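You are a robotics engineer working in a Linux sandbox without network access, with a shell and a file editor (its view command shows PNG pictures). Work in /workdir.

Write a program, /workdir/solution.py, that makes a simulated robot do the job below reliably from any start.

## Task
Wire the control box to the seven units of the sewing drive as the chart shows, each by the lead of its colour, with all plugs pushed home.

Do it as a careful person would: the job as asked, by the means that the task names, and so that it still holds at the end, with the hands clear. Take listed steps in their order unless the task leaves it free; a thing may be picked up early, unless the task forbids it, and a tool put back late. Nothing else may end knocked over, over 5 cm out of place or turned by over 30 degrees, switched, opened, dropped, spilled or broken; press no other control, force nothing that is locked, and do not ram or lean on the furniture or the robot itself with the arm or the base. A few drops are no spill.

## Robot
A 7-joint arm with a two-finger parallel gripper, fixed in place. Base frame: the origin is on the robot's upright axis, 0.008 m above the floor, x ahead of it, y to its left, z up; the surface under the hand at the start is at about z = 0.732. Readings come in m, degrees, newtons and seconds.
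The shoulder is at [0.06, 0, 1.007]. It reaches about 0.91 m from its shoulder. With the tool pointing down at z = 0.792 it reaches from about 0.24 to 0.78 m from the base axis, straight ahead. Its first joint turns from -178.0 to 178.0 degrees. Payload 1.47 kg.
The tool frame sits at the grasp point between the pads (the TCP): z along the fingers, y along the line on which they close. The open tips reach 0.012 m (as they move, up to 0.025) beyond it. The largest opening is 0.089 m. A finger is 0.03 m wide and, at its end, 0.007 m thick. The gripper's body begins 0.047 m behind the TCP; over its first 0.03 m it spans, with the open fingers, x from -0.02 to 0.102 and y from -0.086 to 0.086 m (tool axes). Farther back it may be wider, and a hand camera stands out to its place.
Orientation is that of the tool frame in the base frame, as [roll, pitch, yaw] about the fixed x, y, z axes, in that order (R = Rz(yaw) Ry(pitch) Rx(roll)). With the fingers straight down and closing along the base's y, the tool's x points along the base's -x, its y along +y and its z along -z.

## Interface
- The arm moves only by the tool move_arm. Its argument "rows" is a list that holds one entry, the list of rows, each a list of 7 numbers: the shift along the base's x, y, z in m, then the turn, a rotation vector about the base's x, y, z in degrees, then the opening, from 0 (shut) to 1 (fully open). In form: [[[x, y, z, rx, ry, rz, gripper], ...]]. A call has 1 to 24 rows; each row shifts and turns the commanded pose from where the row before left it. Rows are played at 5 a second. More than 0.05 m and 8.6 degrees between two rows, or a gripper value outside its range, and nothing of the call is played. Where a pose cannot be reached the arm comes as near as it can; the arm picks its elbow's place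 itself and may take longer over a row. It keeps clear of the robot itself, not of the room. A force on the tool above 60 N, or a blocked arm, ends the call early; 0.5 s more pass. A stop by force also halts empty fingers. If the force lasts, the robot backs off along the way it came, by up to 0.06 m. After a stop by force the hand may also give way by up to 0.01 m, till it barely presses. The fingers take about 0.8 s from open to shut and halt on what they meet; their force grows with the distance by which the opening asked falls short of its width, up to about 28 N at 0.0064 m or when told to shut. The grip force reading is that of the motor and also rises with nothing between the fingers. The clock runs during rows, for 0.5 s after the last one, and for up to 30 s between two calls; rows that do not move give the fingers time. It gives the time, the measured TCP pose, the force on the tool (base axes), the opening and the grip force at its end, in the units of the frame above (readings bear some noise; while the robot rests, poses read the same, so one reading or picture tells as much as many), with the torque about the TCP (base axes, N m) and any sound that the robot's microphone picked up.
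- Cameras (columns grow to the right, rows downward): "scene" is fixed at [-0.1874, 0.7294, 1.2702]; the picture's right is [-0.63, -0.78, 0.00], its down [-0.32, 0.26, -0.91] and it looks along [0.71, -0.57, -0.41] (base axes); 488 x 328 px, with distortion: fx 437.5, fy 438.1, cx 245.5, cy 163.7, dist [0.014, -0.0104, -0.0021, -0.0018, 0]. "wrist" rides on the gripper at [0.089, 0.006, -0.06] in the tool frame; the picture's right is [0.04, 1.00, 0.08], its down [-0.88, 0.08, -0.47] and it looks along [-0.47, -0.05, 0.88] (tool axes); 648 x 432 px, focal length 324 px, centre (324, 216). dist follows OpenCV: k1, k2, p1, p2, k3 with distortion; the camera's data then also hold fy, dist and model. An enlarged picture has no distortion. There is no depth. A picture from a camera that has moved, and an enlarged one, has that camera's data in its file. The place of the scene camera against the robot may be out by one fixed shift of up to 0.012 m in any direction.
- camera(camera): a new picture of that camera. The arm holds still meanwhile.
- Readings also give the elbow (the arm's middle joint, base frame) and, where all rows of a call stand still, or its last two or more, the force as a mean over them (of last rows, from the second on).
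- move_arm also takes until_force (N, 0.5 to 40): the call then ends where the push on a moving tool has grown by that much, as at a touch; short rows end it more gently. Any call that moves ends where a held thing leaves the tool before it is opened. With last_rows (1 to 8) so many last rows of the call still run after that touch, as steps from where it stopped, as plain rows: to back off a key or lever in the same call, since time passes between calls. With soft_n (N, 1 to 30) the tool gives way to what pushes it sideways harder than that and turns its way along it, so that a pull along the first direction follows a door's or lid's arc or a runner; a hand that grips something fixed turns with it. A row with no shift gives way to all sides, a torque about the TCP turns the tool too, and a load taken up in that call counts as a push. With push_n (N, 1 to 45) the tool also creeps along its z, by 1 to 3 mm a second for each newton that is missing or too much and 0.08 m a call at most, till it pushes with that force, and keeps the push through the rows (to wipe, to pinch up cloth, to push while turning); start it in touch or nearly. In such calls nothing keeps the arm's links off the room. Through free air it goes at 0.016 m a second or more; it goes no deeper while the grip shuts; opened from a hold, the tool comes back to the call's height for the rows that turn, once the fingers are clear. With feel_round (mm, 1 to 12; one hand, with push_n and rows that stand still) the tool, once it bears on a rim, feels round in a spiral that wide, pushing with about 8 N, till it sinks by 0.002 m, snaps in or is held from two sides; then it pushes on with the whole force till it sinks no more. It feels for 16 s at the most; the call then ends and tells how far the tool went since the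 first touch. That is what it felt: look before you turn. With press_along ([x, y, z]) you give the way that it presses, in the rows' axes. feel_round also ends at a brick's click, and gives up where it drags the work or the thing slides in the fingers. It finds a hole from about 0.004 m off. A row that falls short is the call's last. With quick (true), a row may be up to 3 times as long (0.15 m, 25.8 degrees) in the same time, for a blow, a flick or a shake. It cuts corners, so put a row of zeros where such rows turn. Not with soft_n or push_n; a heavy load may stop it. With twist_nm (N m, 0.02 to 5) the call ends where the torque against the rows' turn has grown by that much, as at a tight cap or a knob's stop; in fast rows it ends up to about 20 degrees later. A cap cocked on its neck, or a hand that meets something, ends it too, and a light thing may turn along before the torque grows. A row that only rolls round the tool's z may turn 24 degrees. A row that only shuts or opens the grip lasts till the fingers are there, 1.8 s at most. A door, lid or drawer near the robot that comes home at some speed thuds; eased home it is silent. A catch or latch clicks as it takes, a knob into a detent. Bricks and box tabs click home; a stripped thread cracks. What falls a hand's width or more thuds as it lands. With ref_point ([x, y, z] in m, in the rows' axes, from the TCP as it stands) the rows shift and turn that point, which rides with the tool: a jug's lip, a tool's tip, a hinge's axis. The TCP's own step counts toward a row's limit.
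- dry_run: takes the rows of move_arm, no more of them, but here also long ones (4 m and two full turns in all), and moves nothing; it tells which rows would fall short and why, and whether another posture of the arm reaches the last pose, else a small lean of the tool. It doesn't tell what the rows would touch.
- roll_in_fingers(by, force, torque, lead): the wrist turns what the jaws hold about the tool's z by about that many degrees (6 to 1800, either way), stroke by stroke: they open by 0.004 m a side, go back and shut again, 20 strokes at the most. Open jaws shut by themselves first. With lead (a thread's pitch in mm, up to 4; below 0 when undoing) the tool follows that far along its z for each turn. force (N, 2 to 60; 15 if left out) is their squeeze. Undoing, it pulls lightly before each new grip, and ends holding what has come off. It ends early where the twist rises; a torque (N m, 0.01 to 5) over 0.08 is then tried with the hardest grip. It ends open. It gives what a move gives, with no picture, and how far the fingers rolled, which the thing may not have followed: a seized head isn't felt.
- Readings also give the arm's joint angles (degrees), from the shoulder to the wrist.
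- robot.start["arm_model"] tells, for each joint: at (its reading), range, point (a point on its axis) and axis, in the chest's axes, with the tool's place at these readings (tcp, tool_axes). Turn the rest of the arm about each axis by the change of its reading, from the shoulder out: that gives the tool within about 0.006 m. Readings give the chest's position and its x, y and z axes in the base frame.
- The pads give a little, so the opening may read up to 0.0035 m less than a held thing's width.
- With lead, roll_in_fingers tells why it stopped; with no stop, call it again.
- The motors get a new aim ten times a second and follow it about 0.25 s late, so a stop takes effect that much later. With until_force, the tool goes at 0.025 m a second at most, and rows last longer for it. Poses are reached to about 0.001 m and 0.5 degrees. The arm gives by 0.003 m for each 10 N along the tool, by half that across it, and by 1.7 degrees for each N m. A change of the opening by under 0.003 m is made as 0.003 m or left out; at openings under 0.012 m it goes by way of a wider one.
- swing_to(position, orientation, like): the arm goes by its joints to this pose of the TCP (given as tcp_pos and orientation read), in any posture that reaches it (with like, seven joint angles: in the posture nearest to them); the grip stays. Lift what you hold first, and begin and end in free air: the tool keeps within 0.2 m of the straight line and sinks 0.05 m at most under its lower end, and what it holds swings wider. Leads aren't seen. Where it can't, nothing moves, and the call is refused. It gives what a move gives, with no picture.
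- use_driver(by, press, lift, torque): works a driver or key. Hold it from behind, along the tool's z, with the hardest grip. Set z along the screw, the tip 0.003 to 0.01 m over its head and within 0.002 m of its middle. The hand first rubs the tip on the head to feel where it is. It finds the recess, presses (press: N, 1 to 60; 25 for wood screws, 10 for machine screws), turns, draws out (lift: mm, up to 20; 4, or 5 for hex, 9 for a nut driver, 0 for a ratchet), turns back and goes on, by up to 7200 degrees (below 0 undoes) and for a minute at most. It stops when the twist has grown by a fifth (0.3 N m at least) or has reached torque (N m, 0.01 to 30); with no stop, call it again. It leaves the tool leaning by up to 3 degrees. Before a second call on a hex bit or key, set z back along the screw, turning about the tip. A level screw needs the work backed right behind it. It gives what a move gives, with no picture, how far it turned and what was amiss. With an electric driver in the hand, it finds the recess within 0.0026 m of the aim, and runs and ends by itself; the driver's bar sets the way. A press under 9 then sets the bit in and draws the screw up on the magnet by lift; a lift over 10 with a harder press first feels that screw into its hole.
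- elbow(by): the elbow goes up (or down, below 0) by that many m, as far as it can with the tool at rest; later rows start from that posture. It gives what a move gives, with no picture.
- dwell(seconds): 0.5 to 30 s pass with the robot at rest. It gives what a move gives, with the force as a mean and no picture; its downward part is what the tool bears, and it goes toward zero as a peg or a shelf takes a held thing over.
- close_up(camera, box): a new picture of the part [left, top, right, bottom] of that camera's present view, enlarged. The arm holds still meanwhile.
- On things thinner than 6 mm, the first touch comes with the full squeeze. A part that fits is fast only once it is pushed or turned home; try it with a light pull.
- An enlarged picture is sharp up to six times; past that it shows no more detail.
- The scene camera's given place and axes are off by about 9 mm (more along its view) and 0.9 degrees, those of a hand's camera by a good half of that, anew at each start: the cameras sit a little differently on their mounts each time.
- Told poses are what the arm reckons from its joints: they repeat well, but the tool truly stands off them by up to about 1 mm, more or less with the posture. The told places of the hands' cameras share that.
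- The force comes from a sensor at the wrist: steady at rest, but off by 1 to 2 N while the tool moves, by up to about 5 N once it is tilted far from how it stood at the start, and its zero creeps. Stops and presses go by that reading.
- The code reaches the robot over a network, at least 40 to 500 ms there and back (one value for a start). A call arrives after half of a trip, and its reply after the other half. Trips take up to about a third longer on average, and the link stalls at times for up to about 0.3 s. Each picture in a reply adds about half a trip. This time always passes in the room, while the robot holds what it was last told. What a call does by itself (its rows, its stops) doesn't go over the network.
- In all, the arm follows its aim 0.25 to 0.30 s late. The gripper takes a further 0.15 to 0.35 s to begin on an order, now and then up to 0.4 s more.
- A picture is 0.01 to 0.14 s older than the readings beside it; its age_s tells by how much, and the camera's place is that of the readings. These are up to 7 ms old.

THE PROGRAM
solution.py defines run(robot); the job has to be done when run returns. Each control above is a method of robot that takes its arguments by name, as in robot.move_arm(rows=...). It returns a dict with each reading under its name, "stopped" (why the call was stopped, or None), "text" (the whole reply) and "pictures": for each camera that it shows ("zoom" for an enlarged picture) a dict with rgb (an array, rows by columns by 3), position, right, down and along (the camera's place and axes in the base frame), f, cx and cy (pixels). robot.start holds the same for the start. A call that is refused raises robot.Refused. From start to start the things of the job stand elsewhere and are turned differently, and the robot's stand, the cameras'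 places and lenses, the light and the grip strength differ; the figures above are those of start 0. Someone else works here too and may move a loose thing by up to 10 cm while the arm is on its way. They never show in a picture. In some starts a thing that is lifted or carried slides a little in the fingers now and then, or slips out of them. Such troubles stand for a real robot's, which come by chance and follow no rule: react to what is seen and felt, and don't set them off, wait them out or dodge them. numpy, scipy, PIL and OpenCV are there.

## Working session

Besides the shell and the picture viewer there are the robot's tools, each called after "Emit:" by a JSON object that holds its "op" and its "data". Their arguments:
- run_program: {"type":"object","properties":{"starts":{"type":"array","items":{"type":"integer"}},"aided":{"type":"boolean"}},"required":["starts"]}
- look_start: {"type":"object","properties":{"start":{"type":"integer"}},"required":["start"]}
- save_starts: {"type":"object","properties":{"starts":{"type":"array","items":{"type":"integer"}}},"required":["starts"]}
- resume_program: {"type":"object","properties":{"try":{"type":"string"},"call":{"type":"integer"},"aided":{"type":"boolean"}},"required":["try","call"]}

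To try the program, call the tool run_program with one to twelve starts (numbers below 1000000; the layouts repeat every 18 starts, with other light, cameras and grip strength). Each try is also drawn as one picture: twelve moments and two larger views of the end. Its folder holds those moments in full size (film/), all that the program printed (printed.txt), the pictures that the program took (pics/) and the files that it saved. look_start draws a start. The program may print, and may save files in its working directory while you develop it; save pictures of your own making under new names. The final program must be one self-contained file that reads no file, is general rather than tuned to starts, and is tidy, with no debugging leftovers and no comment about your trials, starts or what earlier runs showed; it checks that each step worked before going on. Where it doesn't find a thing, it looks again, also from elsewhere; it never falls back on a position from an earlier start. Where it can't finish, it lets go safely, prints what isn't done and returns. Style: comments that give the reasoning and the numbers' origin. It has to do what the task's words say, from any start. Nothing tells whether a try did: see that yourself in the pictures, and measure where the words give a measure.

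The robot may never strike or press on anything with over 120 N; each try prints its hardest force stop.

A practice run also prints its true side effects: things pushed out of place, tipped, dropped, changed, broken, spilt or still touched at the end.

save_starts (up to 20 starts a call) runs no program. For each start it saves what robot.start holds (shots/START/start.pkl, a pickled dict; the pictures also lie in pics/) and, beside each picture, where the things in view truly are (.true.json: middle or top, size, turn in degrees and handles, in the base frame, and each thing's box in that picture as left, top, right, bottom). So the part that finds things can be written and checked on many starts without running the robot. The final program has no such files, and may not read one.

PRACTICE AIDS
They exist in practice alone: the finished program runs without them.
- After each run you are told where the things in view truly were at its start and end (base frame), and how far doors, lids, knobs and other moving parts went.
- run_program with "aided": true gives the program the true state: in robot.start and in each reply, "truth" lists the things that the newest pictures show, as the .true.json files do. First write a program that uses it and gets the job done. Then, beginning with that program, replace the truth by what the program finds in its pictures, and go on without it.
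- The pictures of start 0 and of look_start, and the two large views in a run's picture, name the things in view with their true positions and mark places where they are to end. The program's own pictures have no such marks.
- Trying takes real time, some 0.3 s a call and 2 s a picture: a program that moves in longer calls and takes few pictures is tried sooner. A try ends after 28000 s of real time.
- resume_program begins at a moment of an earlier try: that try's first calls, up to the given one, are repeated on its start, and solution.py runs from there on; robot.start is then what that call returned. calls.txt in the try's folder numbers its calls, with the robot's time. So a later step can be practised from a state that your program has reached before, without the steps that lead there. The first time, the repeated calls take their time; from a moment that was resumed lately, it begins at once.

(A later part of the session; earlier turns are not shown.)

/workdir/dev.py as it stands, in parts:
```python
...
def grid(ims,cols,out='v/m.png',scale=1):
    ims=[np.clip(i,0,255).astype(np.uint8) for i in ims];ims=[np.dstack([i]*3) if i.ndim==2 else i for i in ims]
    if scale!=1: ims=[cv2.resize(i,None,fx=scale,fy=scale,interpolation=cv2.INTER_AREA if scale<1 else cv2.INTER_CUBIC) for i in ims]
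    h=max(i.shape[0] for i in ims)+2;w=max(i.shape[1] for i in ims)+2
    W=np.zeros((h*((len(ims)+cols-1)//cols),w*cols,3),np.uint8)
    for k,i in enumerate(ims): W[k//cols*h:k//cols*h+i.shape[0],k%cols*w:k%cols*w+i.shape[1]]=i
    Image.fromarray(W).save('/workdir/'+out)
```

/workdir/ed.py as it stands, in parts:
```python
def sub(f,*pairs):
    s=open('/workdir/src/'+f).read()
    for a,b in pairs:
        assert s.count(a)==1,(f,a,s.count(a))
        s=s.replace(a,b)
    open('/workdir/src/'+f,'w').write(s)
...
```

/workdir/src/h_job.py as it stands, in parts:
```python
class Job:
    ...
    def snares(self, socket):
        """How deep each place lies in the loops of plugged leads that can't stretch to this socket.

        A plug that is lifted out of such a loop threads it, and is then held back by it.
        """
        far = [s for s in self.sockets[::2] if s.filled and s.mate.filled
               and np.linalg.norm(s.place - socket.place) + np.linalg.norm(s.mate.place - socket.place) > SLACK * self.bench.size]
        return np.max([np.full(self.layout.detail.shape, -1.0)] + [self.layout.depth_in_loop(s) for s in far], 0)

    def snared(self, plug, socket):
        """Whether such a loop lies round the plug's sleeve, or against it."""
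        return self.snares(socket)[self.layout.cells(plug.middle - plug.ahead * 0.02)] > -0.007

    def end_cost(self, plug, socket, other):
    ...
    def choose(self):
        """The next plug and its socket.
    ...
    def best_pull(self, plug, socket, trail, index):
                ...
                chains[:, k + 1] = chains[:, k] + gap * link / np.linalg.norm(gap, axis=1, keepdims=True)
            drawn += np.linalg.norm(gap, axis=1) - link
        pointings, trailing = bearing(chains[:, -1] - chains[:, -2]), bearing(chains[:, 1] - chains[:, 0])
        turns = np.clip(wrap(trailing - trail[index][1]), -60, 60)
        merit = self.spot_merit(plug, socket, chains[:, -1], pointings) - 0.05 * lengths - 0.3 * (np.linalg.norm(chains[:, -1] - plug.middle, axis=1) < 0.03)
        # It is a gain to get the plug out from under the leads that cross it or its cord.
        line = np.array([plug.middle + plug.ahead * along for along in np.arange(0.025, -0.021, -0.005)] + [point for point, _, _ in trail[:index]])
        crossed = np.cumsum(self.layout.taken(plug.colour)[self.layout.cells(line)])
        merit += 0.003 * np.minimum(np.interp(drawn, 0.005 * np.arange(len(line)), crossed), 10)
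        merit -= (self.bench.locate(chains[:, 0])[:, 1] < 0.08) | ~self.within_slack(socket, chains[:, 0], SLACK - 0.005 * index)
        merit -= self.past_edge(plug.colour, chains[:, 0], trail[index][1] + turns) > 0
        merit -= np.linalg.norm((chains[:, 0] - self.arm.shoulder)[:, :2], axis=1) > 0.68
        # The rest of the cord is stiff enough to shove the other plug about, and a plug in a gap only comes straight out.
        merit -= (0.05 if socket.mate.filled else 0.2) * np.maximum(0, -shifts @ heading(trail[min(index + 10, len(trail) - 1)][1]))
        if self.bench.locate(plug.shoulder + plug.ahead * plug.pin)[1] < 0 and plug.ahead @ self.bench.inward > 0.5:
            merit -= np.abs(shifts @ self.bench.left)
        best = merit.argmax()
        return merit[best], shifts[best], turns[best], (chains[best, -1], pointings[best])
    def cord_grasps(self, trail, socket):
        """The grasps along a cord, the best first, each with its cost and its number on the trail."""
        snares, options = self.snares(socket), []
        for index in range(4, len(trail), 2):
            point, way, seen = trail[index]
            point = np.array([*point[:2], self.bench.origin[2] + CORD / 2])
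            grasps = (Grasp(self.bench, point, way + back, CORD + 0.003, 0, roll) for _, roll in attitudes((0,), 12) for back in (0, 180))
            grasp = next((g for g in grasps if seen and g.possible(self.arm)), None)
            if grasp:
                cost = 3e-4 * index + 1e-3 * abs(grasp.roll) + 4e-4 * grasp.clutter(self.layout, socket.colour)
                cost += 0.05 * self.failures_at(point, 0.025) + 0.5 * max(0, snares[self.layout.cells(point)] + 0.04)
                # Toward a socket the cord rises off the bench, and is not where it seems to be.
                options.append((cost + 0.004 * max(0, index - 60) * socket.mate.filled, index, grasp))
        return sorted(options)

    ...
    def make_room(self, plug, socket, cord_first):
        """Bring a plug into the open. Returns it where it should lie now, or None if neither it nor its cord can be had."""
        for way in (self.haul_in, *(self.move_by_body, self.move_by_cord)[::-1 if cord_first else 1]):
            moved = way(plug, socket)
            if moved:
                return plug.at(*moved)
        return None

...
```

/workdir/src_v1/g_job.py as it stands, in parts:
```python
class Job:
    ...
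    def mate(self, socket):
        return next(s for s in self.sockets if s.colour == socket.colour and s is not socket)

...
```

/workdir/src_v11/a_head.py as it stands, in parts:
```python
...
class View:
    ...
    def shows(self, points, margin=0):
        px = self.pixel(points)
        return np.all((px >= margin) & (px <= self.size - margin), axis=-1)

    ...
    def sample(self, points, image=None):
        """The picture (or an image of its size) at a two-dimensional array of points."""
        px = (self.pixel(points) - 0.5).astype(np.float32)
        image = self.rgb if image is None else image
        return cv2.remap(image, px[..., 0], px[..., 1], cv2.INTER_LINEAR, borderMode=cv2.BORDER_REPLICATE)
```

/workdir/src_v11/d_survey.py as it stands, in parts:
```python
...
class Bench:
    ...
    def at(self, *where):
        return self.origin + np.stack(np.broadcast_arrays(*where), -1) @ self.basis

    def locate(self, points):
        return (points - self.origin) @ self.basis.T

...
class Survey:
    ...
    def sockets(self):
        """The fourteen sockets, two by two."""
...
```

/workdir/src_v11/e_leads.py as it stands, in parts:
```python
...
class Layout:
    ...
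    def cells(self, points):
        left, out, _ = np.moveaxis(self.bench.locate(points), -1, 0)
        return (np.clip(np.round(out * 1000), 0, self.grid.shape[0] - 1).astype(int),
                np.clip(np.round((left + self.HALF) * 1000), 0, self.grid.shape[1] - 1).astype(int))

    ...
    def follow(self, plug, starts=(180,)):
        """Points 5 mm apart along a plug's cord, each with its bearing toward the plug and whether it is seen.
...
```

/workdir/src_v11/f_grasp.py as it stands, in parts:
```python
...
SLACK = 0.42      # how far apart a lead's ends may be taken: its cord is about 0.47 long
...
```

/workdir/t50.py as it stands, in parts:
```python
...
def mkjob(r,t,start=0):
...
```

```bash
cd /workdir && cat src/g_hand.py
```

```text
MOST_PUSH = 37   # newtons: under a harder level push the wrist gives way
# Where a hole is felt for, in steps to the left and up. The middle comes again once the face's depth is known.
SPOTS = (((0, 0), (0, -1), (0, 1), (0, 0)),
         ((0, 0), (0, -2), (0, 2), (1, 0), (-1, 0), (0, 0)),
         ((1, 1), (-1, 1), (1, -1), (-1, -1), (0, -3), (0, 3)))


class Hand:
    """The handwork: picking up, laying down and plugging in."""

    def __init__(self, arm, bench):
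        self.arm, self.bench = arm, bench
        self.tug = 8   # the pull in newtons at which a lead counts as caught

    def take(self, grasp, leeway, aim=0.0):
        """Lower the fingers round a thing to `aim` over the bench. They close if they get lower than `leeway`; returns whether they did."""
        arm = self.arm
        arm.move(grasp.place - grasp.way_in * 0.045 + UP * 0.03, grasp.side, grasp.lean, grasp.opening)
        arm.move(grasp.place - grasp.way_in * 0.045)
        arm.zero_force()
        arm.engaged = True
        for spreads in range(3):
            arm.move(grasp.place + grasp.way_in * (-aim or 0.004), until_force=3)
            height = (arm.place - grasp.place)[2]
            if not aim + 0.0022 < height < 0.009 or spreads == 2:
                break
            # A finger stands on another lead: draw that aside by opening, and come down anew.
            log("spread", height)  # DEV
            arm.shift(UP * (arm.force[2] - 2.5) * 0.0003)
            arm.grip(grasp.opening + 0.026 - 0.001 * min(abs(grasp.roll), 16))
            arm.shift(-grasp.way_in * 0.006)
            arm.grip(grasp.opening)
        if height > leeway:
            log("take", grasp.pitch, grasp.roll, aim, "height", height, "width", 0, "wanted", grasp.width)  # DEV
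            return False
        if abs(grasp.roll) > 10 and not aim:
            # The lower finger comes off the bench as it closes, so the hand can follow it down.
            arm.grip(grasp.width + 0.002)
            arm.shift(grasp.way_in * 0.004, until_force=3)
        if arm.reading["stopped"]:
            arm.ease()
            arm.shift(UP * 0.0004)
        arm.grip(grasp.closing)
        log("take", grasp.pitch, grasp.roll, aim, "height", height, "width", arm.width, "wanted", grasp.width)  # DEV
        return True

    def holds_corners(self, plug):
        return plug.kind == "flat" and plug.width + 0.001 < self.arm.width < np.hypot(plug.width, plug.height) + 0.0005

    def holds(self, plug):
        return abs(self.arm.width - plug.width) <= 0.001 or self.holds_corners(plug)

    def inspect(self, hold):
        """Correct a hold by a picture of the plug in the fingers. Returns whether the plug was made out."""
        arm = self.arm
        view = arm.look(arm.place + arm.axes @ hold.shoulder, 4)
        dump(f"hand{arm.reading['time']:06.0f}", (view, arm.place, arm.axes, hold.shoulder, hold.ahead, hold.plug, arm.width))  # DEV
        return hold.measure(view, arm.place, arm.axes, arm.width)

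    def square_up(self, plug, grasp, socket):
        """For a flat plug that stands on a corner: if the hand can't roll that far at the socket, take it anew with a lean. Returns the grasp."""
        arm = self.arm
        hold = Hold.from_bench(plug, grasp, arm.place, arm.width)
        if self.inspect(hold) and not hold.seat(arm, self.bench, socket):
            leant = plug_grasp(self.bench, plug.at(plug.middle + UP * 0.002, plug.pointing), grasp.pitch, np.clip(-hold.roll, -24, 24))
            if leant.possible(arm):
                arm.grip(grasp.opening + 0.003)
                arm.shift(UP * 0.03, until_force=5)
                self.take(leant, 0.004)
                return leant
        return grasp

    def let_go(self, opening, away=UP, height=0.135):
        """Open and rise. A loop of cord that hangs on a finger slides off once the hand is turned, high over its sockets."""
        arm = self.arm
        arm.grip(opening)
        arm.engaged = False
        free, way = arm.shift(away * 0.03, until_force=5), -np.copysign(1, arm.side - bearing(arm.aim))
        for _ in range(8):
            if not free:
                log("SNAG", arm.force)  # DEV
                left, out, up = self.bench.locate(arm.aim + unit(arm.force * (1, 1, 0) + self.bench.inward) * 0.035)
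                twist = np.clip(arm.side - bearing(arm.aim) + 50 * way * (up > 0.12), -165, 165)
                arm.ease()
                arm.move(self.bench.at(left, max(out, 0.08), up), bearing(arm.aim) + twist, until_force=8)
                height = 0.28
            place = np.array([*arm.aim[:2], self.bench.origin[2] + height])
            free = arm.move(arm.within_reach(place, arm.aim_axes), until_force=5)
            if free:
                break

    def get_clear(self, place, side, lean):
        """After a move that met something: go back the same way, lay down what is held, and rise."""
        arm = self.arm
        log("CAUGHT", arm.force)  # DEV
        arm.ease()
        arm.move(place, side, lean, until_force=10)
        if arm.width > arm.opening + 0.0015:
            arm.move(np.array([*arm.aim[:2], self.bench.origin[2] + TIP]), until_force=3)
        self.let_go(0.04, height=0.28)

    def set_down(self, grasp, pivot, shift, turn_by, by_way_of=None):
        """Carry what was gripped over the other leads and lay it down. If it is caught, lay it half way back and return False."""
        arm = self.arm
        start, side = arm.aim, arm.side
        end = pivot + shift + turn(UP, turn_by) @ (grasp.place - pivot)
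        arm.shift(-grasp.way_in * 0.05, until_force=self.tug)
        if by_way_of is not None:
            arm.move(arm.within_reach(start + by_way_of, arm.aim_axes), until_force=4)
        free = arm.move(end + UP * 0.052, side + turn_by, until_force=self.tug)
        if not free:
            log("HELD FAST", arm.width)  # DEV
            end = np.array([*(arm.aim + start)[:2] / 2, end[2]])
            arm.move(end + UP * 0.052, (side + arm.side) / 2, until_force=self.tug + 4)
        arm.move(np.array([*end[:2], min(start[2], end[2] + 0.006) + 0.001]), until_force=3)
        self.let_go(grasp.opening + 0.004, height=0.135 if free else 0.28)
        return free

    def roll_over(self, first, last):
        """Roll a plug about its own axis, from the attitude of one grasp on its sleeve into that of another.

        The bends that its cord has taken would roll it back. Lifted high and laid down again, the cord takes new ones.
        """
        arm = self.arm
        if not (self.take(first, 0.004) and arm.width > 0.002 and arm.shift(UP * 0.025, until_force=self.tug)):
            self.let_go(first.opening, -first.way_in)
            return
        arm.move(last.place + UP * 0.025, lean=last.lean)
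        arm.zero_force()
        arm.move(arm.within_reach(last.place + UP * 0.25 - heading(last.side) * 0.06, last.axes), until_force=self.tug)
        arm.move(last.place + UP * 0.025, until_force=self.tug)
        arm.move(last.place, until_force=3)
        log("rolled", last.roll, (arm.place - last.place)[2], arm.width)  # DEV
        self.let_go(last.opening, -last.way_in)

    def put_back(self, hold):
        """Draw the plug back from the faces and lay it down."""
        arm = self.arm
        left, out, _ = self.bench.locate(arm.aim)
        if out < 0.07:
            arm.shift(-self.bench.inward * 0.03, until_force=30)
        arm.ease()
        if arm.width > 0.002:
            lean = leaning(np.clip(hold.pitch, 0, 35), np.clip(hold.roll, -35, 35))
            low = arm.within_reach(self.bench.at(left, max(out, 0.12), TIP - 0.002), hand_axes(arm.side), 0.03)
            arm.move(low + UP * 0.055, lean=lean, until_force=8)
            arm.move(np.array([*arm.aim[:2], low[2]]), until_force=3)
            arm.shift(UP * 0.002)
        self.let_go(0.025)

    def wipe(self, socket):
        """Run the fingers down the face, 1.5 mm off it. A loop of cord that leans there takes the bend and stays down."""
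        arm = self.arm
        lean = leaning(max(22, pitch_for(arm, self.bench, socket) or 37))   # so the gripper's body and the camera pass the housing
        axes = hand_axes(self.bench.facing, lean)
        level = arm.within_reach(socket.place - self.bench.inward * 0.0015 - UP * 0.028 - axes @ CORNER, axes) + UP * 0.028
        arm.travel(level + UP * 0.08, self.bench.facing, lean, 0.003)
        arm.move(level + UP * 0.04)
        arm.move(level - UP * 0.028, until_force=4)
        log("WIPE", self.bench.locate(arm.place + arm.axes @ CORNER), arm.force)  # DEV
        arm.shift(UP * 0.002 - self.bench.inward * 0.02, until_force=4)
        self.let_go(0.006)

    def press(self, home, force, least_gap):
        """Push toward `home` in small steps. Returns whether the plug stood the force before the gap had closed so far.

        The arm sags sideways as it pushes, which would cock the plug in the fingers. So each step also gives
        way to the force from the side, which would also jam the pin in its hole.
        """
        arm, inward = self.arm, self.bench.inward
        line, stalled, snapped = arm.place, 0, "snap" in arm.heard
        prof = []  # DEV
        for _ in range(45):
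            strayed = arm.place - line
            aside = arm.force * 0.00035 - (strayed - np.clip(strayed, -0.003, 0.003))
            if not arm.shift(inward * min(0.0015, (force + arm.force @ inward) * 0.0004) + aside - inward * (aside @ inward)):
                return "left the tool" not in str(arm.reading["stopped"])
            push = -arm.force @ inward
            prof.append("%.1f:%.0f(%.0f,%.0f)%s" % ((home - arm.place) @ inward * 1e3, push, arm.force @ self.bench.left, arm.force[2], "S" * ("snap" in arm.heard)))  # DEV
            if "snap" in arm.heard and not snapped:   # the catch takes a millimetre or two short of the stop
                force, snapped = min(force, push + 8), True
            stalled = stalled + 1 if push > min(force - 2, MOST_PUSH - 4) else 0
            if stalled >= (1 if snapped else 3) or (home - arm.place) @ inward < least_gap:
                break
        log("profile", *prof, ((arm.place - home) @ self.bench.basis.T * 1e3).round(1))  # DEV
        return stalled > 0

    def carry(self, place, lean):
        """Bring the plug there, pointing at the faces. If a loop catches on it, try again high up, where that slides off."""
        arm = self.arm
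        start, side = arm.aim, arm.side
        if arm.move(place, self.bench.facing, lean, until_force=self.tug) or arm.width < 0.005:
            return arm.width >= 0.005
        log("CARRY HIGH", arm.width, arm.force)  # DEV
        arm.move((start + arm.aim) / 2, (side + arm.side) / 2, until_force=self.tug + 4)
        arm.move(arm.within_reach(arm.aim + UP * 0.13, arm.aim_axes), until_force=5)
        above = arm.within_reach(np.array([*place[:2], arm.aim[2]]), hand_axes(self.bench.facing, lean))
        return arm.move(above, self.bench.facing, lean, until_force=self.tug) and arm.move(place, until_force=self.tug)

    def find_hole(self, hold, home, roll, spots):
        """Start the pin in its hole. Its tapered nose finds that from 1.4 mm off, so the spots to try lie 1.8 mm apart."""
        arm, inward, pin = self.arm, self.bench.inward, hold.plug.pin
        start, face = home - inward * (pin + 0.004), pin + 0.0017
        arm.move(start + UP * 0.015, lean=leaning(hold.pitch, roll))
        arm.move(start - inward * 0.001)
        for left, up in spots:
            arm.move(start + 0.0018 * (left * self.bench.left + up * UP))
            if not arm.engaged:
                arm.zero_force()
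                arm.engaged, arm.heard = True, ""
            if not self.press(home, 6, pin - 0.003):
                return True
            # A tight hole takes a firmer push. On the face that would only slide the plug in the fingers, so the nose must be in.
            gap = (home - arm.place) @ inward
            if gap < face - 0.0012 and not self.press(arm.place, 15, -0.0009):
                return True
            face = max(face, gap)
            arm.shift(-inward * 0.008)
        return False

    def offer(self, hold, socket):
        """Bring the plug to the socket and start its pin in the hole. Returns the hand's place for having it home, or None."""
        arm, inward, plug = self.arm, self.bench.inward, hold.plug
        home, roll = hold.seat(arm, self.bench, socket) or hold.seat(arm, self.bench, socket, -1.0)
        log("plug in", socket.name, socket.colour, hold.shoulder, hold.pitch, roll)  # DEV
        # Each round of tries begins with a look at the plug, which may have shifted in the fingers.
        for spots in SPOTS:
            arm.engaged = False
            if not self.carry(home - inward * 0.055 + UP * 0.027, leaning(hold.pitch, roll)) or not self.holds(plug):
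                log("CARRY FAILED", arm.width, arm.reading["stopped"])  # DEV
                return None
            if not self.inspect(hold) or hold.pitch < -1:
                return None
            hold.pitch = max(hold.pitch, LEAST_PITCH - 3)   # the hole forgives a few degrees
            seat = hold.seat(arm, self.bench, socket) or hold.seat(arm, self.bench, socket, 0.004)
            if seat is None:
                return None
            home, roll = seat
            if self.find_hole(hold, home, roll, spots):
                return home if self.holds(plug) else None
            arm.shift(-inward * 0.01)
        return None

    def regrip(self, hold, new, opening, closing=0.0):
        """Change the grip on a plug whose pin is far enough in to bear it."""
        arm = self.arm
        arm.ease()
        shoulder = arm.place + arm.axes @ hold.shoulder
        lean = leaning(new.pitch, new.roll)
        arm.grip(opening)
        arm.move(shoulder - hand_axes(self.bench.facing, lean) @ new.shoulder, self.bench.facing, lean, step=0.008)
        arm.grip(closing)
        log("regrip", arm.width, arm.force)  # DEV
        return new

    def lean_at(self, hold, station, socket):
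        """Get a leaning grip on a flat plug, for a socket that is otherwise out of reach.

        The bench leaves the fingers no room for that, so the plug is stuck half way into a nearer
        socket and taken anew across its corners, which lie about 35 degrees from level.
        """
        home = self.offer(hold, station)
        if home is None:
            return None
        self.press(home, 7, 0.005)
        hold = self.regrip(hold, Hold.by_corner(hold.plug, 0.005, 0, 22, 33 * socket.outward), 0.023)
        self.arm.shift(-self.bench.inward * 0.04, step=0.003)
        self.arm.shift(UP * 0.03 - self.bench.inward * 0.02)
        return hold if self.arm.width > hold.plug.width else None

    def push_from_behind(self, hold, socket, opening):
        """For a plug that slides in the fingers: close them behind its body and push on that. Returns whether it stood the push."""
        arm, plug = self.arm, hold.plug
        log("REAR PUSH")  # DEV
        # How far it has slid is not known, so take it to be hardly in, and feel forward for the body.
        gap = (socket.place - arm.place - arm.axes @ hold.shoulder) @ self.bench.inward
        hold.shoulder = hold.shoulder + hold.ahead * (gap - plug.pin + 0.001)
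        behind = Hold.by_corner(plug, 0.028 * plug.size, 0.0025, hold.pitch, -np.degrees(np.arcsin(arm.aim_axes[2, 1])))
        self.regrip(hold, behind, opening, 0.008)
        home = socket.place - arm.aim_axes @ behind.shoulder
        self.press(home, 5, -0.004)
        arm.grip(0.0)
        firm = self.press(home, 20 if "snap" in arm.heard else MOST_PUSH, -0.005)
        arm.ease()
        return firm

    def push_home(self, hold, socket):
        """Put the held plug into the socket, push it till it snaps in, and let go. Returns whether it did."""
        arm, opening = self.arm, hold.plug.width + 0.0075
        home, socket.empty = self.offer(hold, socket), False
        if home is None:
            self.put_back(hold)
            return False
        firm = self.press(home, MOST_PUSH, max(-0.003, 0.0015 - hold.overhang))
        arm.ease()
        if "snap" not in arm.heard and (home - arm.place) @ self.bench.inward > 0.6 * hold.plug.pin:   # it is jammed in the mouth
            self.put_back(hold)
            return False
        if "snap" not in arm.heard:   # a plug that the grip holds askew snaps in as it is let go
            arm.grip(opening)
        if not (firm and "snap" in arm.heard):
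            self.push_from_behind(hold, socket, opening)
        log("RESULT", socket.name, socket.colour, "snap" in arm.heard)  # DEV
        self.release(opening)
        return "snap" in arm.heard

    def release(self, opening):
        """Leave a plug in its socket, by a way that passes its neighbours and the housing."""
        fingers = self.arm.axes[:, 2]
        self.let_go(opening, unit(UP - fingers) if abs(self.arm.axes[2, 1]) < 0.1 else -fingers)

    def plug_in(self, plug, grasp, socket, station):
        """Put the plug that has just been gripped into the socket, by way of a station if need be. Returns whether it snapped home."""
        arm, inward = self.arm, self.bench.inward
        hold = Hold.from_bench(plug, grasp, arm.place, arm.width)
        arm.shift(-grasp.way_in * 0.06 - inward * max(0.0, 0.06 - self.bench.locate(arm.aim)[1]) * 0.5, until_force=self.tug)
        arm.opening = 0.0   # off the bench, the full squeeze
        reaching = hold if station is socket else self.lean_at(hold, station, socket)
        if reaching is None:
            self.put_back(hold)
            return False
        return self.push_home(reaching, socket)

    def reseat(self, plug, socket):
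        """Pull at a plug that may be only half in its socket, and plug it in anew if it comes. Returns whether it is home."""
        arm, opening = self.arm, plug.width + 0.009
        pitch = pitch_for(arm, self.bench, socket)
        # It may droop, so the fingers reach well below the hole.
        hold = Hold.by_corner(plug, 0.0055, 0.008, pitch, 0.0) if pitch else Hold.by_corner(plug, 0.005, 0, 22, 33 * socket.outward)
        home, roll = hold.seat(arm, self.bench, socket) or hold.seat(arm, self.bench, socket, -1.0)
        lean = leaning(hold.pitch, roll)
        place, axes = home + plug.shoulder - socket.place, hand_axes(self.bench.facing, lean)
        arm.travel(arm.within_reach(place + UP * 0.1, axes), self.bench.facing, lean, opening)
        arm.move(place - axes[:, 2] * 0.025)
        if arm.move(place, until_force=5):
            arm.engaged, arm.heard = True, ""
            arm.grip(0.0)
        log("RESEAT", arm.width, arm.force)  # DEV
        if not plug.width - 0.002 < arm.width < plug.width + 0.005:
            socket.empty = arm.width < 0.002
            self.release(opening)
            return False
        # One that was home before is not pulled at, unless a plug has been heard to come out.
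        if (arm.popped or not socket.doubts) and arm.shift(-self.bench.inward * 0.028, until_force=20) and self.holds(plug):
            return self.push_home(hold, socket)
        # If it holds fast, a last push makes sure that this is not just a tight hole.
        arm.ease()
        firm = self.push_from_behind(hold, socket, opening)
        self.release(opening)
        return firm or "snap" in arm.heard
```

```bash
cd /workdir && sed -n 232,260p src/h_job.py; cat t63.py; cat dev.py
```

```text
        # The cord should trail straight behind the plug, or it would push the plug about once that is let go.
        trailing = np.unwrap([plug.pointing] + [way for _, way, _ in self.layout.follow(plug)[:16]], period=360).mean()
        steps = np.arange(-0.14, 0.141, 0.01)
        ahead, aside, turn_by = (a.ravel() for a in np.meshgrid(steps, steps, np.arange(-160.0, 161.0, 20.0)))
        shifts = ahead[:, None] * heading(trailing) + aside[:, None] * heading(trailing + 90)
        askew = np.abs(plug.pointing + turn_by - trailing - np.degrees(np.arctan2(aside, ahead + 0.15)))
        merit = self.spot_merit(plug, socket, plug.middle + shifts, plug.pointing + turn_by) - 0.06 * np.hypot(ahead, aside) - 0.1 * np.maximum(0, -ahead)
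        merit -= 1e-4 * askew + 1e-3 * np.maximum(0, askew - 70) + (np.hypot(ahead, aside) < 0.015)
        merit -= ~self.within_slack(socket, plug.middle + shifts, SLACK + 0.03)
        merit -= np.abs(wrap(grasp.side - bearing(grasp.place)) + turn_by + bearing(grasp.place) - bearing(grasp.place + shifts)) > 165
        best = merit.argmax()
        log("by body", cost, clutter, float((grasp.point - plug.middle) @ plug.ahead), self.bench.locate(plug.middle + shifts[best]), turn_by[best], merit[best])  # DEV
        over_cords = clutter > 12 and abs(grasp.roll) <= 4 and not grasp.pitch
        if self.relocate(grasp, CORD * over_cords, plug.middle, shifts[best], turn_by[best]):
            return plug.middle + shifts[best], plug.pointing + turn_by[best]
        return plug.middle, plug.pointing

    def best_pull(self, plug, socket, trail, index):
        """For a grip at this point of the cord: the merit of the best pull, its shift and turn, and where it leaves the plug."""
        ways, lengths = (a.ravel() for a in np.meshgrid(np.arange(0, 360, 15), np.arange(0.04, 0.23, 0.02)))
        shifts = heading(ways) * lengths[:, None]
        # Each piece of the cord follows the one before it.
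        chain = np.array([point for point, _, _ in trail[index::-4]] + [plug.middle])
        links = np.linalg.norm(np.diff(chain, axis=0), axis=1)
        chains, drawn = np.repeat(chain[None], len(shifts), 0), np.zeros(len(shifts))
        for _ in range(30):
            chains[:, 0] += shifts / 30
            for k, link in enumerate(links):
                gap = chains[:, k + 1] - chains[:, k]
exec(open('t50.py').read().split("if __name__")[0])
for r,t,lay,col in (('049_start91',1373,1,'yellow'),('049_start150',1722,6,'purple'),('049_start150',2118,6,'purple'),('049_start102',397,12,'purple'),('049_start133',781,7,'blue'),('045_start114',1018,6,'purple'),('045_start94',710,4,'blue'),('049_start91',1296,1,'yellow')):
    _l=log;log=lambda *a:None
    job=mkjob(r,t,lay);log=_l
    plug,socket=job.choose()
    print(r,t,socket.name,socket.colour,job.bench.locate(plug.middle),job.snared(plug,socket))
    t0=time.time();p=job.make_room(plug,socket,True);print('  ->',job.bench.locate(p.middle),job.snared(p,socket),time.time()-t0)
import glob,pickle,sys,time
for _f in sorted(glob.glob('/workdir/src/*.py')): exec(compile(open(_f).read(),_f,'exec'))
from PIL import Image
np.set_printoptions(precision=4,suppress=True,linewidth=170)
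def log(*a): print(*[np.round(x,4).tolist() if isinstance(x,np.ndarray) else round(float(x),4) if isinstance(x,float) else x for x in a])
def dump(*a): pass
def undump(path):
    def conv(o):
        if isinstance(o,list): return [conv(a) for a in o]
        if isinstance(o,dict):
            d={k:conv(a) for k,a in o.items() if k!='__c'}
            if '__c' in o:
                x=object.__new__(globals()[o['__c']]);x.__dict__.update(d);return x
            return d
        return o
    return conv(pickle.load(open(path,'rb')))
def grid(ims,cols,out='v/m.png',scale=1):
    ims=[np.clip(i,0,255).astype(np.uint8) for i in ims];ims=[np.dstack([i]*3) if i.ndim==2 else i for i in ims]
    if scale!=1: ims=[cv2.resize(i,None,fx=scale,fy=scale,interpolation=cv2.INTER_AREA if scale<1 else cv2.INTER_CUBIC) for i in ims]
    h=max(i.shape[0] for i in ims)+2;w=max(i.shape[1] for i in ims)+2
    W=np.zeros((h*((len(ims)+cols-1)//cols),w*cols,3),np.uint8)
    for k,i in enumerate(ims): W[k//cols*h:k//cols*h+i.shape[0],k%cols*w:k%cols*w+i.shape[1]]=i
    Image.fromarray(W).save('/workdir/'+out)
```

```bash
cd /workdir && cat t50.py | head -60; ls -d runs/0{3,4,5}*_start* | sed 's/_start.*//' | sort | uniq -c
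```

```text
exec(open('dev.py').read())
import types
def mkjob(r,t,start=0):
    f=min(glob.glob(f'runs/{r}/stock*.pkl'),key=lambda f:abs(int(f[-10:-4])-float(t)))
    views,bench,pal,S=undump(f)
    robot=types.SimpleNamespace(start=pickle.load(open(f'shots/{start}/start.pkl','rb')))
    job=Job(robot);job.bench,job.palette=bench,pal
    for n,p,c,k,fl in S:
        s=Socket(n,p,c,k,np.sign((p-job.arm.shoulder)@bench.left));s.filled=fl;job.sockets.append(s)
    for a,b in zip(job.sockets[::2],job.sockets[1::2]): a.mate,b.mate=b,a
    job.check_seated=lambda *a:None
    job.relocate=lambda *a:True
    job.take_stock(views)
    return job
if __name__=='__main__':
    job=mkjob('044_start78',916,6)
    plug,socket=job.choose()
    print(socket.name,socket.colour)
    job.move_by_cord(plug,socket);job.move_by_body(plug,socket)
      1 runs/030
      1 runs/031
      1 runs/032
      5 runs/033
     12 runs/034
      1 runs/035
      1 runs/036
     12 runs/037
      1 runs/038
      1 runs/039
      1 runs/040
      1 runs/041
      1 runs/042
      1 runs/043
     12 runs/044
     12 runs/045
      1 runs/046
      1 runs/047
      1 runs/048
     12 runs/049
      1 runs/050
      1 runs/051
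      1 runs/052
      1 runs/053
     12 runs/054
```

```bash
cd /workdir && cat > t70.py <<'EOF'
exec(open('t50.py').read().split("if __name__")[0])
log=lambda *a:None
def track(job,colour):
    pts=[]
    for p in job.loose.get(colour,[]):
        tr=np.array([q for q,_,_ in job.layout.follow(p)])
        if len(tr)>2: pts.append(np.vstack([np.linspace(a,b,5,endpoint=False) for a,b in zip(tr[:-1],tr[1:])]))
    return pts
def hidden(job,T,a,b):
    L=job.layout
    return sum(np.sum((L.maps[b][L.cells(t)]>0.5)&(L.maps[a][L.cells(t)]<0.3)) for t in T[a])
if __name__=='__main__':
  ims=[]
  for r in sys.argv[1:]:
    n=int(r.split('start')[1])
    job=mkjob(r,0,n%18)
    cols=list(job.loose)
    T={c:track(job,c) for c in cols}
    near={c:min(job.bench.locate(p.middle)[1] for p in job.loose[c]) for c in cols if job.loose[c]}
    print(r,n%18,'order',' '.join(sorted(near,key=near.get)))
    print('   ',' '.join(f'{a[:2]}/{b[:2]}:{hidden(job,T,b,a)}/{hidden(job,T,a,b)}' for i,a in enumerate(cols) for b in cols[i+1:] if hidden(job,T,a,b)+hidden(job,T,b,a)))
    L,O=np.meshgrid(np.arange(.45,-.45,-.0011),np.arange(0,.36,.0011))
    P=job.bench.at(L,O,0*L+.003);im=np.zeros(L.shape+(3,),np.uint8);best=np.full(L.shape,9.)
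    for sc in job.scenes:
        v=sc.view;s=v.sample(P);d=np.linalg.norm((P-v.place)[...,:2],axis=-1)+2*(s.max(-1)<60)+9*~v.shows(P,1)
        im[d<best]=s[d<best];best=np.minimum(best,d)
    cv2.putText(im,r,(5,15),0,.5,(255,255,255));ims.append(im)
  grid(ims,2)
EOF
time python3 t70.py 054_start{108,109,111,112,113,117}
```

```text
054_start108 0 order blue purple green orange red white yellow
    bl/gr:0/14 bl/pu:0/48 gr/pu:0/84 re/or:43/0
054_start109 1 order red green orange blue purple white yellow
    bl/re:0/6 bl/or:0/29 bl/pu:0/3 gr/ye:0/2 gr/re:0/10 gr/or:0/2 ye/wh:25/0 ye/pu:59/0 re/pu:8/0 or/pu:44/0
054_start111 3 order green red orange purple blue yellow white
    gr/ye:0/33 gr/re:0/4 gr/or:0/16
054_start112 4 order green red orange blue purple yellow white
    bl/re:0/94 bl/or:0/93 bl/pu:0/25 ye/wh:92/0 re/or:0/15
054_start113 5 order green red orange blue purple yellow white
    bl/or:6/0 bl/pu:0/20 gr/ye:0/13 gr/re:14/0 gr/or:0/22 ye/re:9/0 ye/pu:0/50 re/or:3/4 or/pu:0/5
054_start117 9 order red green orange blue purple yellow white
    bl/pu:63/0 gr/re:9/0 gr/or:23/0 ye/re:3/0 ye/or:19/0 ye/pu:0/17 re/or:0/4
real	0m22.911s
user	0m22.554s
sys	0m0.748s
```

View /workdir/v/m.png

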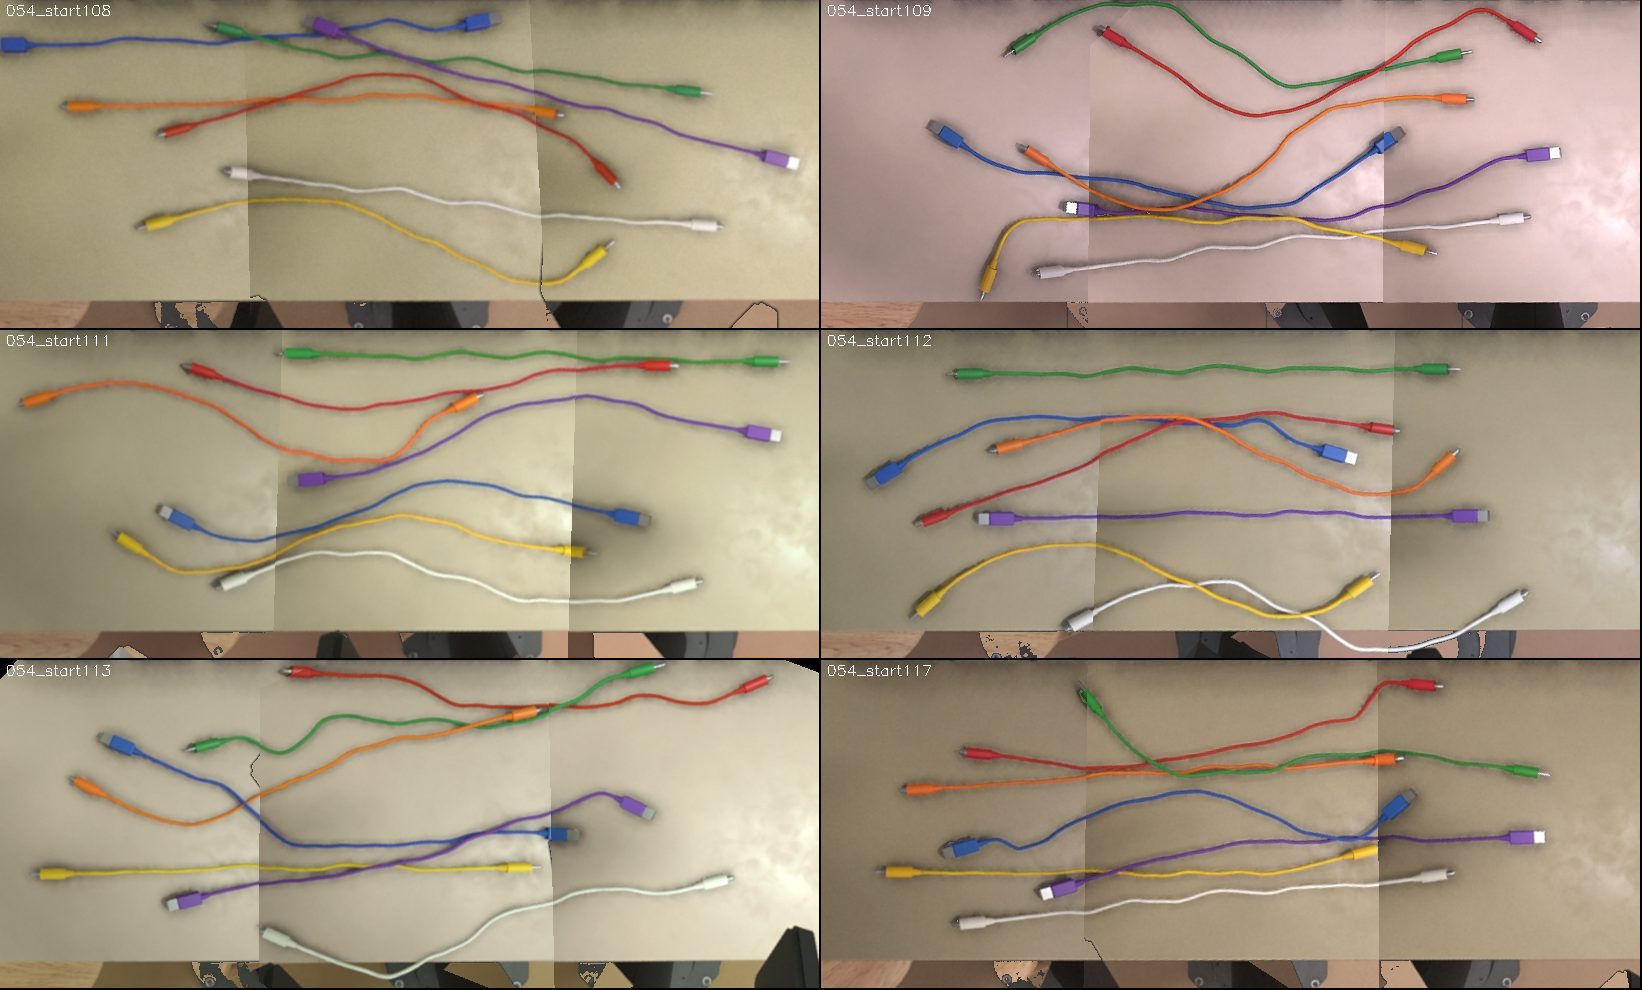

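```bash
cd /workdir && grep -n "^SLACK\|^LEAD" src/*.py; python3 - <<'EOF'
import glob,re
for d in sorted(glob.glob('runs/0[345]*_start*')):
    if d[5:8] not in('034','037','044','045','049','054','033'):continue
    try:L=open(d+'/log.txt').read().split('\n')
    except: continue
    cur=None;ev=[];first={}
    for l in L:
        if l.startswith('====='): cur=' '.join(l.split()[2:]).replace('the unit for port','U').replace('port','P');t=l.split()[1]
        if l.startswith('RESULT') and l.endswith('True'): first.setdefault(cur.split()[-1],cur[0])
        if l.startswith('CARRY FAILED'): ev.append(f"{cur}@{float(t):.0f}:{l.split()[2]}{'F' if 'force on' in l else ''}")
    print(d[5:],''.join(first.get(c,'-') for c in('blue','white','purple')),'; '.join(ev)[:260]) if ev or 'P' in ''.join(first.get(c,'-') for c in('blue','purple')) else None
EOF
```

```text
src/e_leads.py:8:LEAD = 0.54   # a lead's length from shoulder to shoulder
src/f_grasp.py:7:SLACK = 0.42      # how far apart a lead's ends may be taken: its cord is about 0.47 long
034_start39 UUU P 7 purple@672:0.0144F
034_start41 UUU P 2 green@319:0.0111F; P 2 green@1026:0.0111F
034_start43 UUU P 1 blue@692:0.0144F; P 1 blue@776:0.0144F
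034_start50 PUP U 7 purple@883:0.0
037_start54 UUP 
037_start58 UUU P 1 blue@620:0.0145F
037_start60 UUU P 7 purple@1207:0.0141F
037_start61 UUU P 1 blue@662:0.0144F; P 1 blue@811:0.0144F
037_start63 UUU P 1 blue@940:0.0149F; P 1 blue@1007:0.0144F
037_start64 PUU 
044_start73 UUU P 1 blue@793:0.0144F
044_start74 UUU P 4 red@824:0.0112F
044_start82 PUU 
044_start84 UUU P 7 purple@371:0.0149F
044_start85 UUU P 4 red@301:0.0112F; U 6 orange@544:0.0045
045_start103 UUU P 4 red@331:0.0112F
045_start114 UUU P 7 purple@1018:0.014F
045_start90 UUP 
045_start94 UUU P 1 blue@711:0.0148F
045_start96 UUU P 7 purple@1214:0.0144F
049_start100 PUU 
049_start102 UUU P 7 purple@397:0.014F; P 7 purple@1073:0.0112; P 7 purple@1198:0.0112
049_start133 UUU P 1 blue@781:0.0175F; P 1 blue@856:0.0168F; P 1 blue@1008:0.0144F; P 1 blue@1244:0.0152F; P 1 blue@1442:0.0144F; P 1 blue@1659:0.0144F; P 1 blue@1790:0.0144F
049_start150 UUP 
049_start92 PPU 
049_start99 PUU 
054_start113 UUP U 7 purple@1143:0.0141F; U 7 purple@1215:0.0144F; U 7 purple@1275:0.0148F; U 7 purple@1411:0.0173F; U 7 purple@1477:0.0173F; U 7 purple@1647:0.0181F; U 7 purple@1715:0.012F; U 7 purple@1849:0.0177F; U 7 purple@2013:0.0116F; U 7 purple@2479:0.0163F
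```

```bash
cd /workdir && cat > /tmp/e.py <<'EOF'
from ed import *
sub('h_job.py',
('''        """How deep each place lies in the loops of plugged leads that can't stretch to this socket.

        A plug that is lifted out of such a loop threads it, and is then held back by it.
        """
        far = [s for s in self.sockets[::2] if s.filled and s.mate.filled
               and np.linalg.norm(s.place - socket.place) + np.linalg.norm(s.mate.place - socket.place) > SLACK * self.bench.size]
''','''        """How deep each place lies in the loops of plugged leads that can stretch neither to this socket nor to its mate.

        A plug that is lifted out of such a loop threads it, and is then held back by it.
        """
        ends = np.array([socket.place, socket.mate.place])
        far = [s for s in self.sockets[::2] if s.filled and s.mate.filled
               and min(np.linalg.norm(ends - s.place, axis=1) + np.linalg.norm(ends - s.mate.place, axis=1)) > SLACK * self.bench.size]
'''),
('''        """Whether such a loop lies round the plug's sleeve, or against it."""
        return self.snares(socket)[self.layout.cells(plug.middle - plug.ahead * 0.02)] > -0.007
''','''        """Whether the plug's half of the cord runs into such a loop, or lies against it."""
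        cord = [plug.middle - plug.ahead * 0.02] + [point for point, _, _ in self.layout.follow(plug)[:HALF_TRAIL]]
        return self.snares(socket)[self.layout.cells(np.array(cord))].max() > -0.007
'''),
('''        merit += 0.003 * np.minimum(np.interp(drawn, 0.005 * np.arange(len(line)), crossed), 10)
''','''        looped = np.cumsum(self.snares(socket)[self.layout.cells(line)] > -0.01)
        merit += np.interp(drawn, 0.005 * np.arange(len(line)), 0.003 * np.minimum(crossed, 10) + 0.002 * looped)
'''),
('''        snares, options = self.snares(socket), []
''','''        snares, options = self.snares(socket), []
        depths = [snares[self.layout.cells(point)] for point, _, _ in trail]
'''),
('''0.5 * max(0, snares[self.layout.cells(point)] + 0.04)''','''0.5 * max(0, max(depths[index:max(index + 1, HALF_TRAIL)]) + 0.04)'''),
)
sub('e_leads.py',('''LEAD = 0.54   # a lead's length from shoulder to shoulder
''','''LEAD = 0.54   # a lead's length from shoulder to shoulder
HALF_TRAIL = 40   # so many steps of 5 mm lead from a plug to near the middle of its cord
'''))
EOF
python3 -c "import sys;sys.path.insert(0,'.');exec(open('/tmp/e.py').read())"
cat > t71.py <<'EOF'
exec(open('t50.py').read().split("if __name__")[0])
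for r,t in (('054_start113',785),('054_start113',974),('054_start113',1143),('049_start102',397),('049_start133',781),('049_start133',856),('049_start133',1008),('045_start114',1018),('045_start94',710),('037_start61',811),('037_start63',1007),('034_start43',776)):
    _l=log;log=lambda *a:None
    job=mkjob(r,t,int(r.split('start')[1])%18);log=_l
    t0=time.time();plug,socket=job.choose()
    print(r,t,socket.name,socket.colour,job.bench.locate(plug.middle),job.snared(plug,socket),round(time.time()-t0,1))
    if job.snared(plug,socket):
        t0=time.time();p=job.make_room(plug,socket,True);print('  ->',job.bench.locate(p.middle),time.time()-t0)
EOF
python3 t71.py
```

```text
054_start113 785 port 6 orange [0.2607 0.1448 0.006 ] True 0.7
by cord [0.174, 0.1439, 0.0022] [-0.1611, 0.0803, 0.0] [0.0908, 0.1862, 0.006] -21.9877 0.0497 0.0407
  -> [0.0908 0.1862 0.006 ] 0.27381110191345215
054_start113 974 the unit for port 7 purple [-0.2693  0.1677  0.006 ] False 0.7
054_start113 1143 the unit for port 7 purple [-0.27    0.1729  0.006 ] False 0.5
049_start102 397 the unit for port 7 purple [-0.3591  0.2194  0.006 ] False 1.0
049_start133 781 port 1 blue [-0.071   0.1827  0.006 ] True 0.7
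by cord [0.0716, 0.1552, 0.0022] [0.1708, -0.0568, 0.0] [0.1039, 0.1431, 0.006] 0.0 0.0716 0.0072
  -> [0.1039 0.1431 0.006 ] 0.3902747631072998
049_start133 856 port 1 blue [0.0037 0.1284 0.006 ] True 0.7
by cord [0.1304, 0.1964, 0.0022] [0.167, -0.11, 0.0] [0.1718, 0.1588, 0.006] -37.6795 0.0513 0.024
  -> [0.1718 0.1588 0.006 ] 0.3933680057525635
049_start133 1008 port 1 blue [0.0066 0.1215 0.006 ] True 0.5
by cord [0.067, 0.1819, 0.0022] [0.0894, 0.0448, 0.0] [0.0812, 0.1855, 0.006] -7.9025 0.0594 0.0036
  -> [0.0812 0.1855 0.006 ] 0.36923813819885254
045_start114 1018 port 7 purple [0.034  0.1744 0.006 ] True 0.1
by cord [-0.1826, 0.1183, 0.0022] [-0.201, 0.0894, 0.0] [-0.1713, 0.1376, 0.006] -35.9967 0.0278 0.012
  -> [-0.1713  0.1376  0.006 ] 0.48121142387390137
045_start94 710 port 1 blue [-0.0593  0.1303  0.006 ] True 0.5
by cord [0.0437, 0.131, 0.0022] [0.1188, -0.0168, 0.0] [0.0576, 0.1264, 0.006] -29.8952 0.074 0.0048
  -> [0.0576 0.1264 0.006 ] 0.3597424030303955
037_start61 811 port 1 blue [0.0197 0.1154 0.006 ] True 0.7
by cord [0.0858, 0.1692, 0.0022] [0.1138, -0.0381, 0.0] [0.1165, 0.1508, 0.006] -53.7789 0.0676 0.0037
  -> [0.1165 0.1508 0.006 ] 0.36937570571899414
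037_start63 1007 port 1 blue [0.0486 0.1124 0.006 ] True 0.7
by cord [0.0946, 0.1791, 0.0022] [0.1072, -0.054, 0.0] [0.1218, 0.1538, 0.006] -48.7698 0.0541 0.0036
  -> [0.1218 0.1538 0.006 ] 0.36006689071655273
034_start43 776 port 1 blue [-0.0049  0.15    0.006 ] True 0.6
by cord [0.0833, 0.1869, 0.0022] [0.0928, -0.1048, 0.0] [0.105, 0.145, 0.006] -58.806 0.0571 0.0314
  -> [0.105 0.145 0.006] 0.3706810474395752
```

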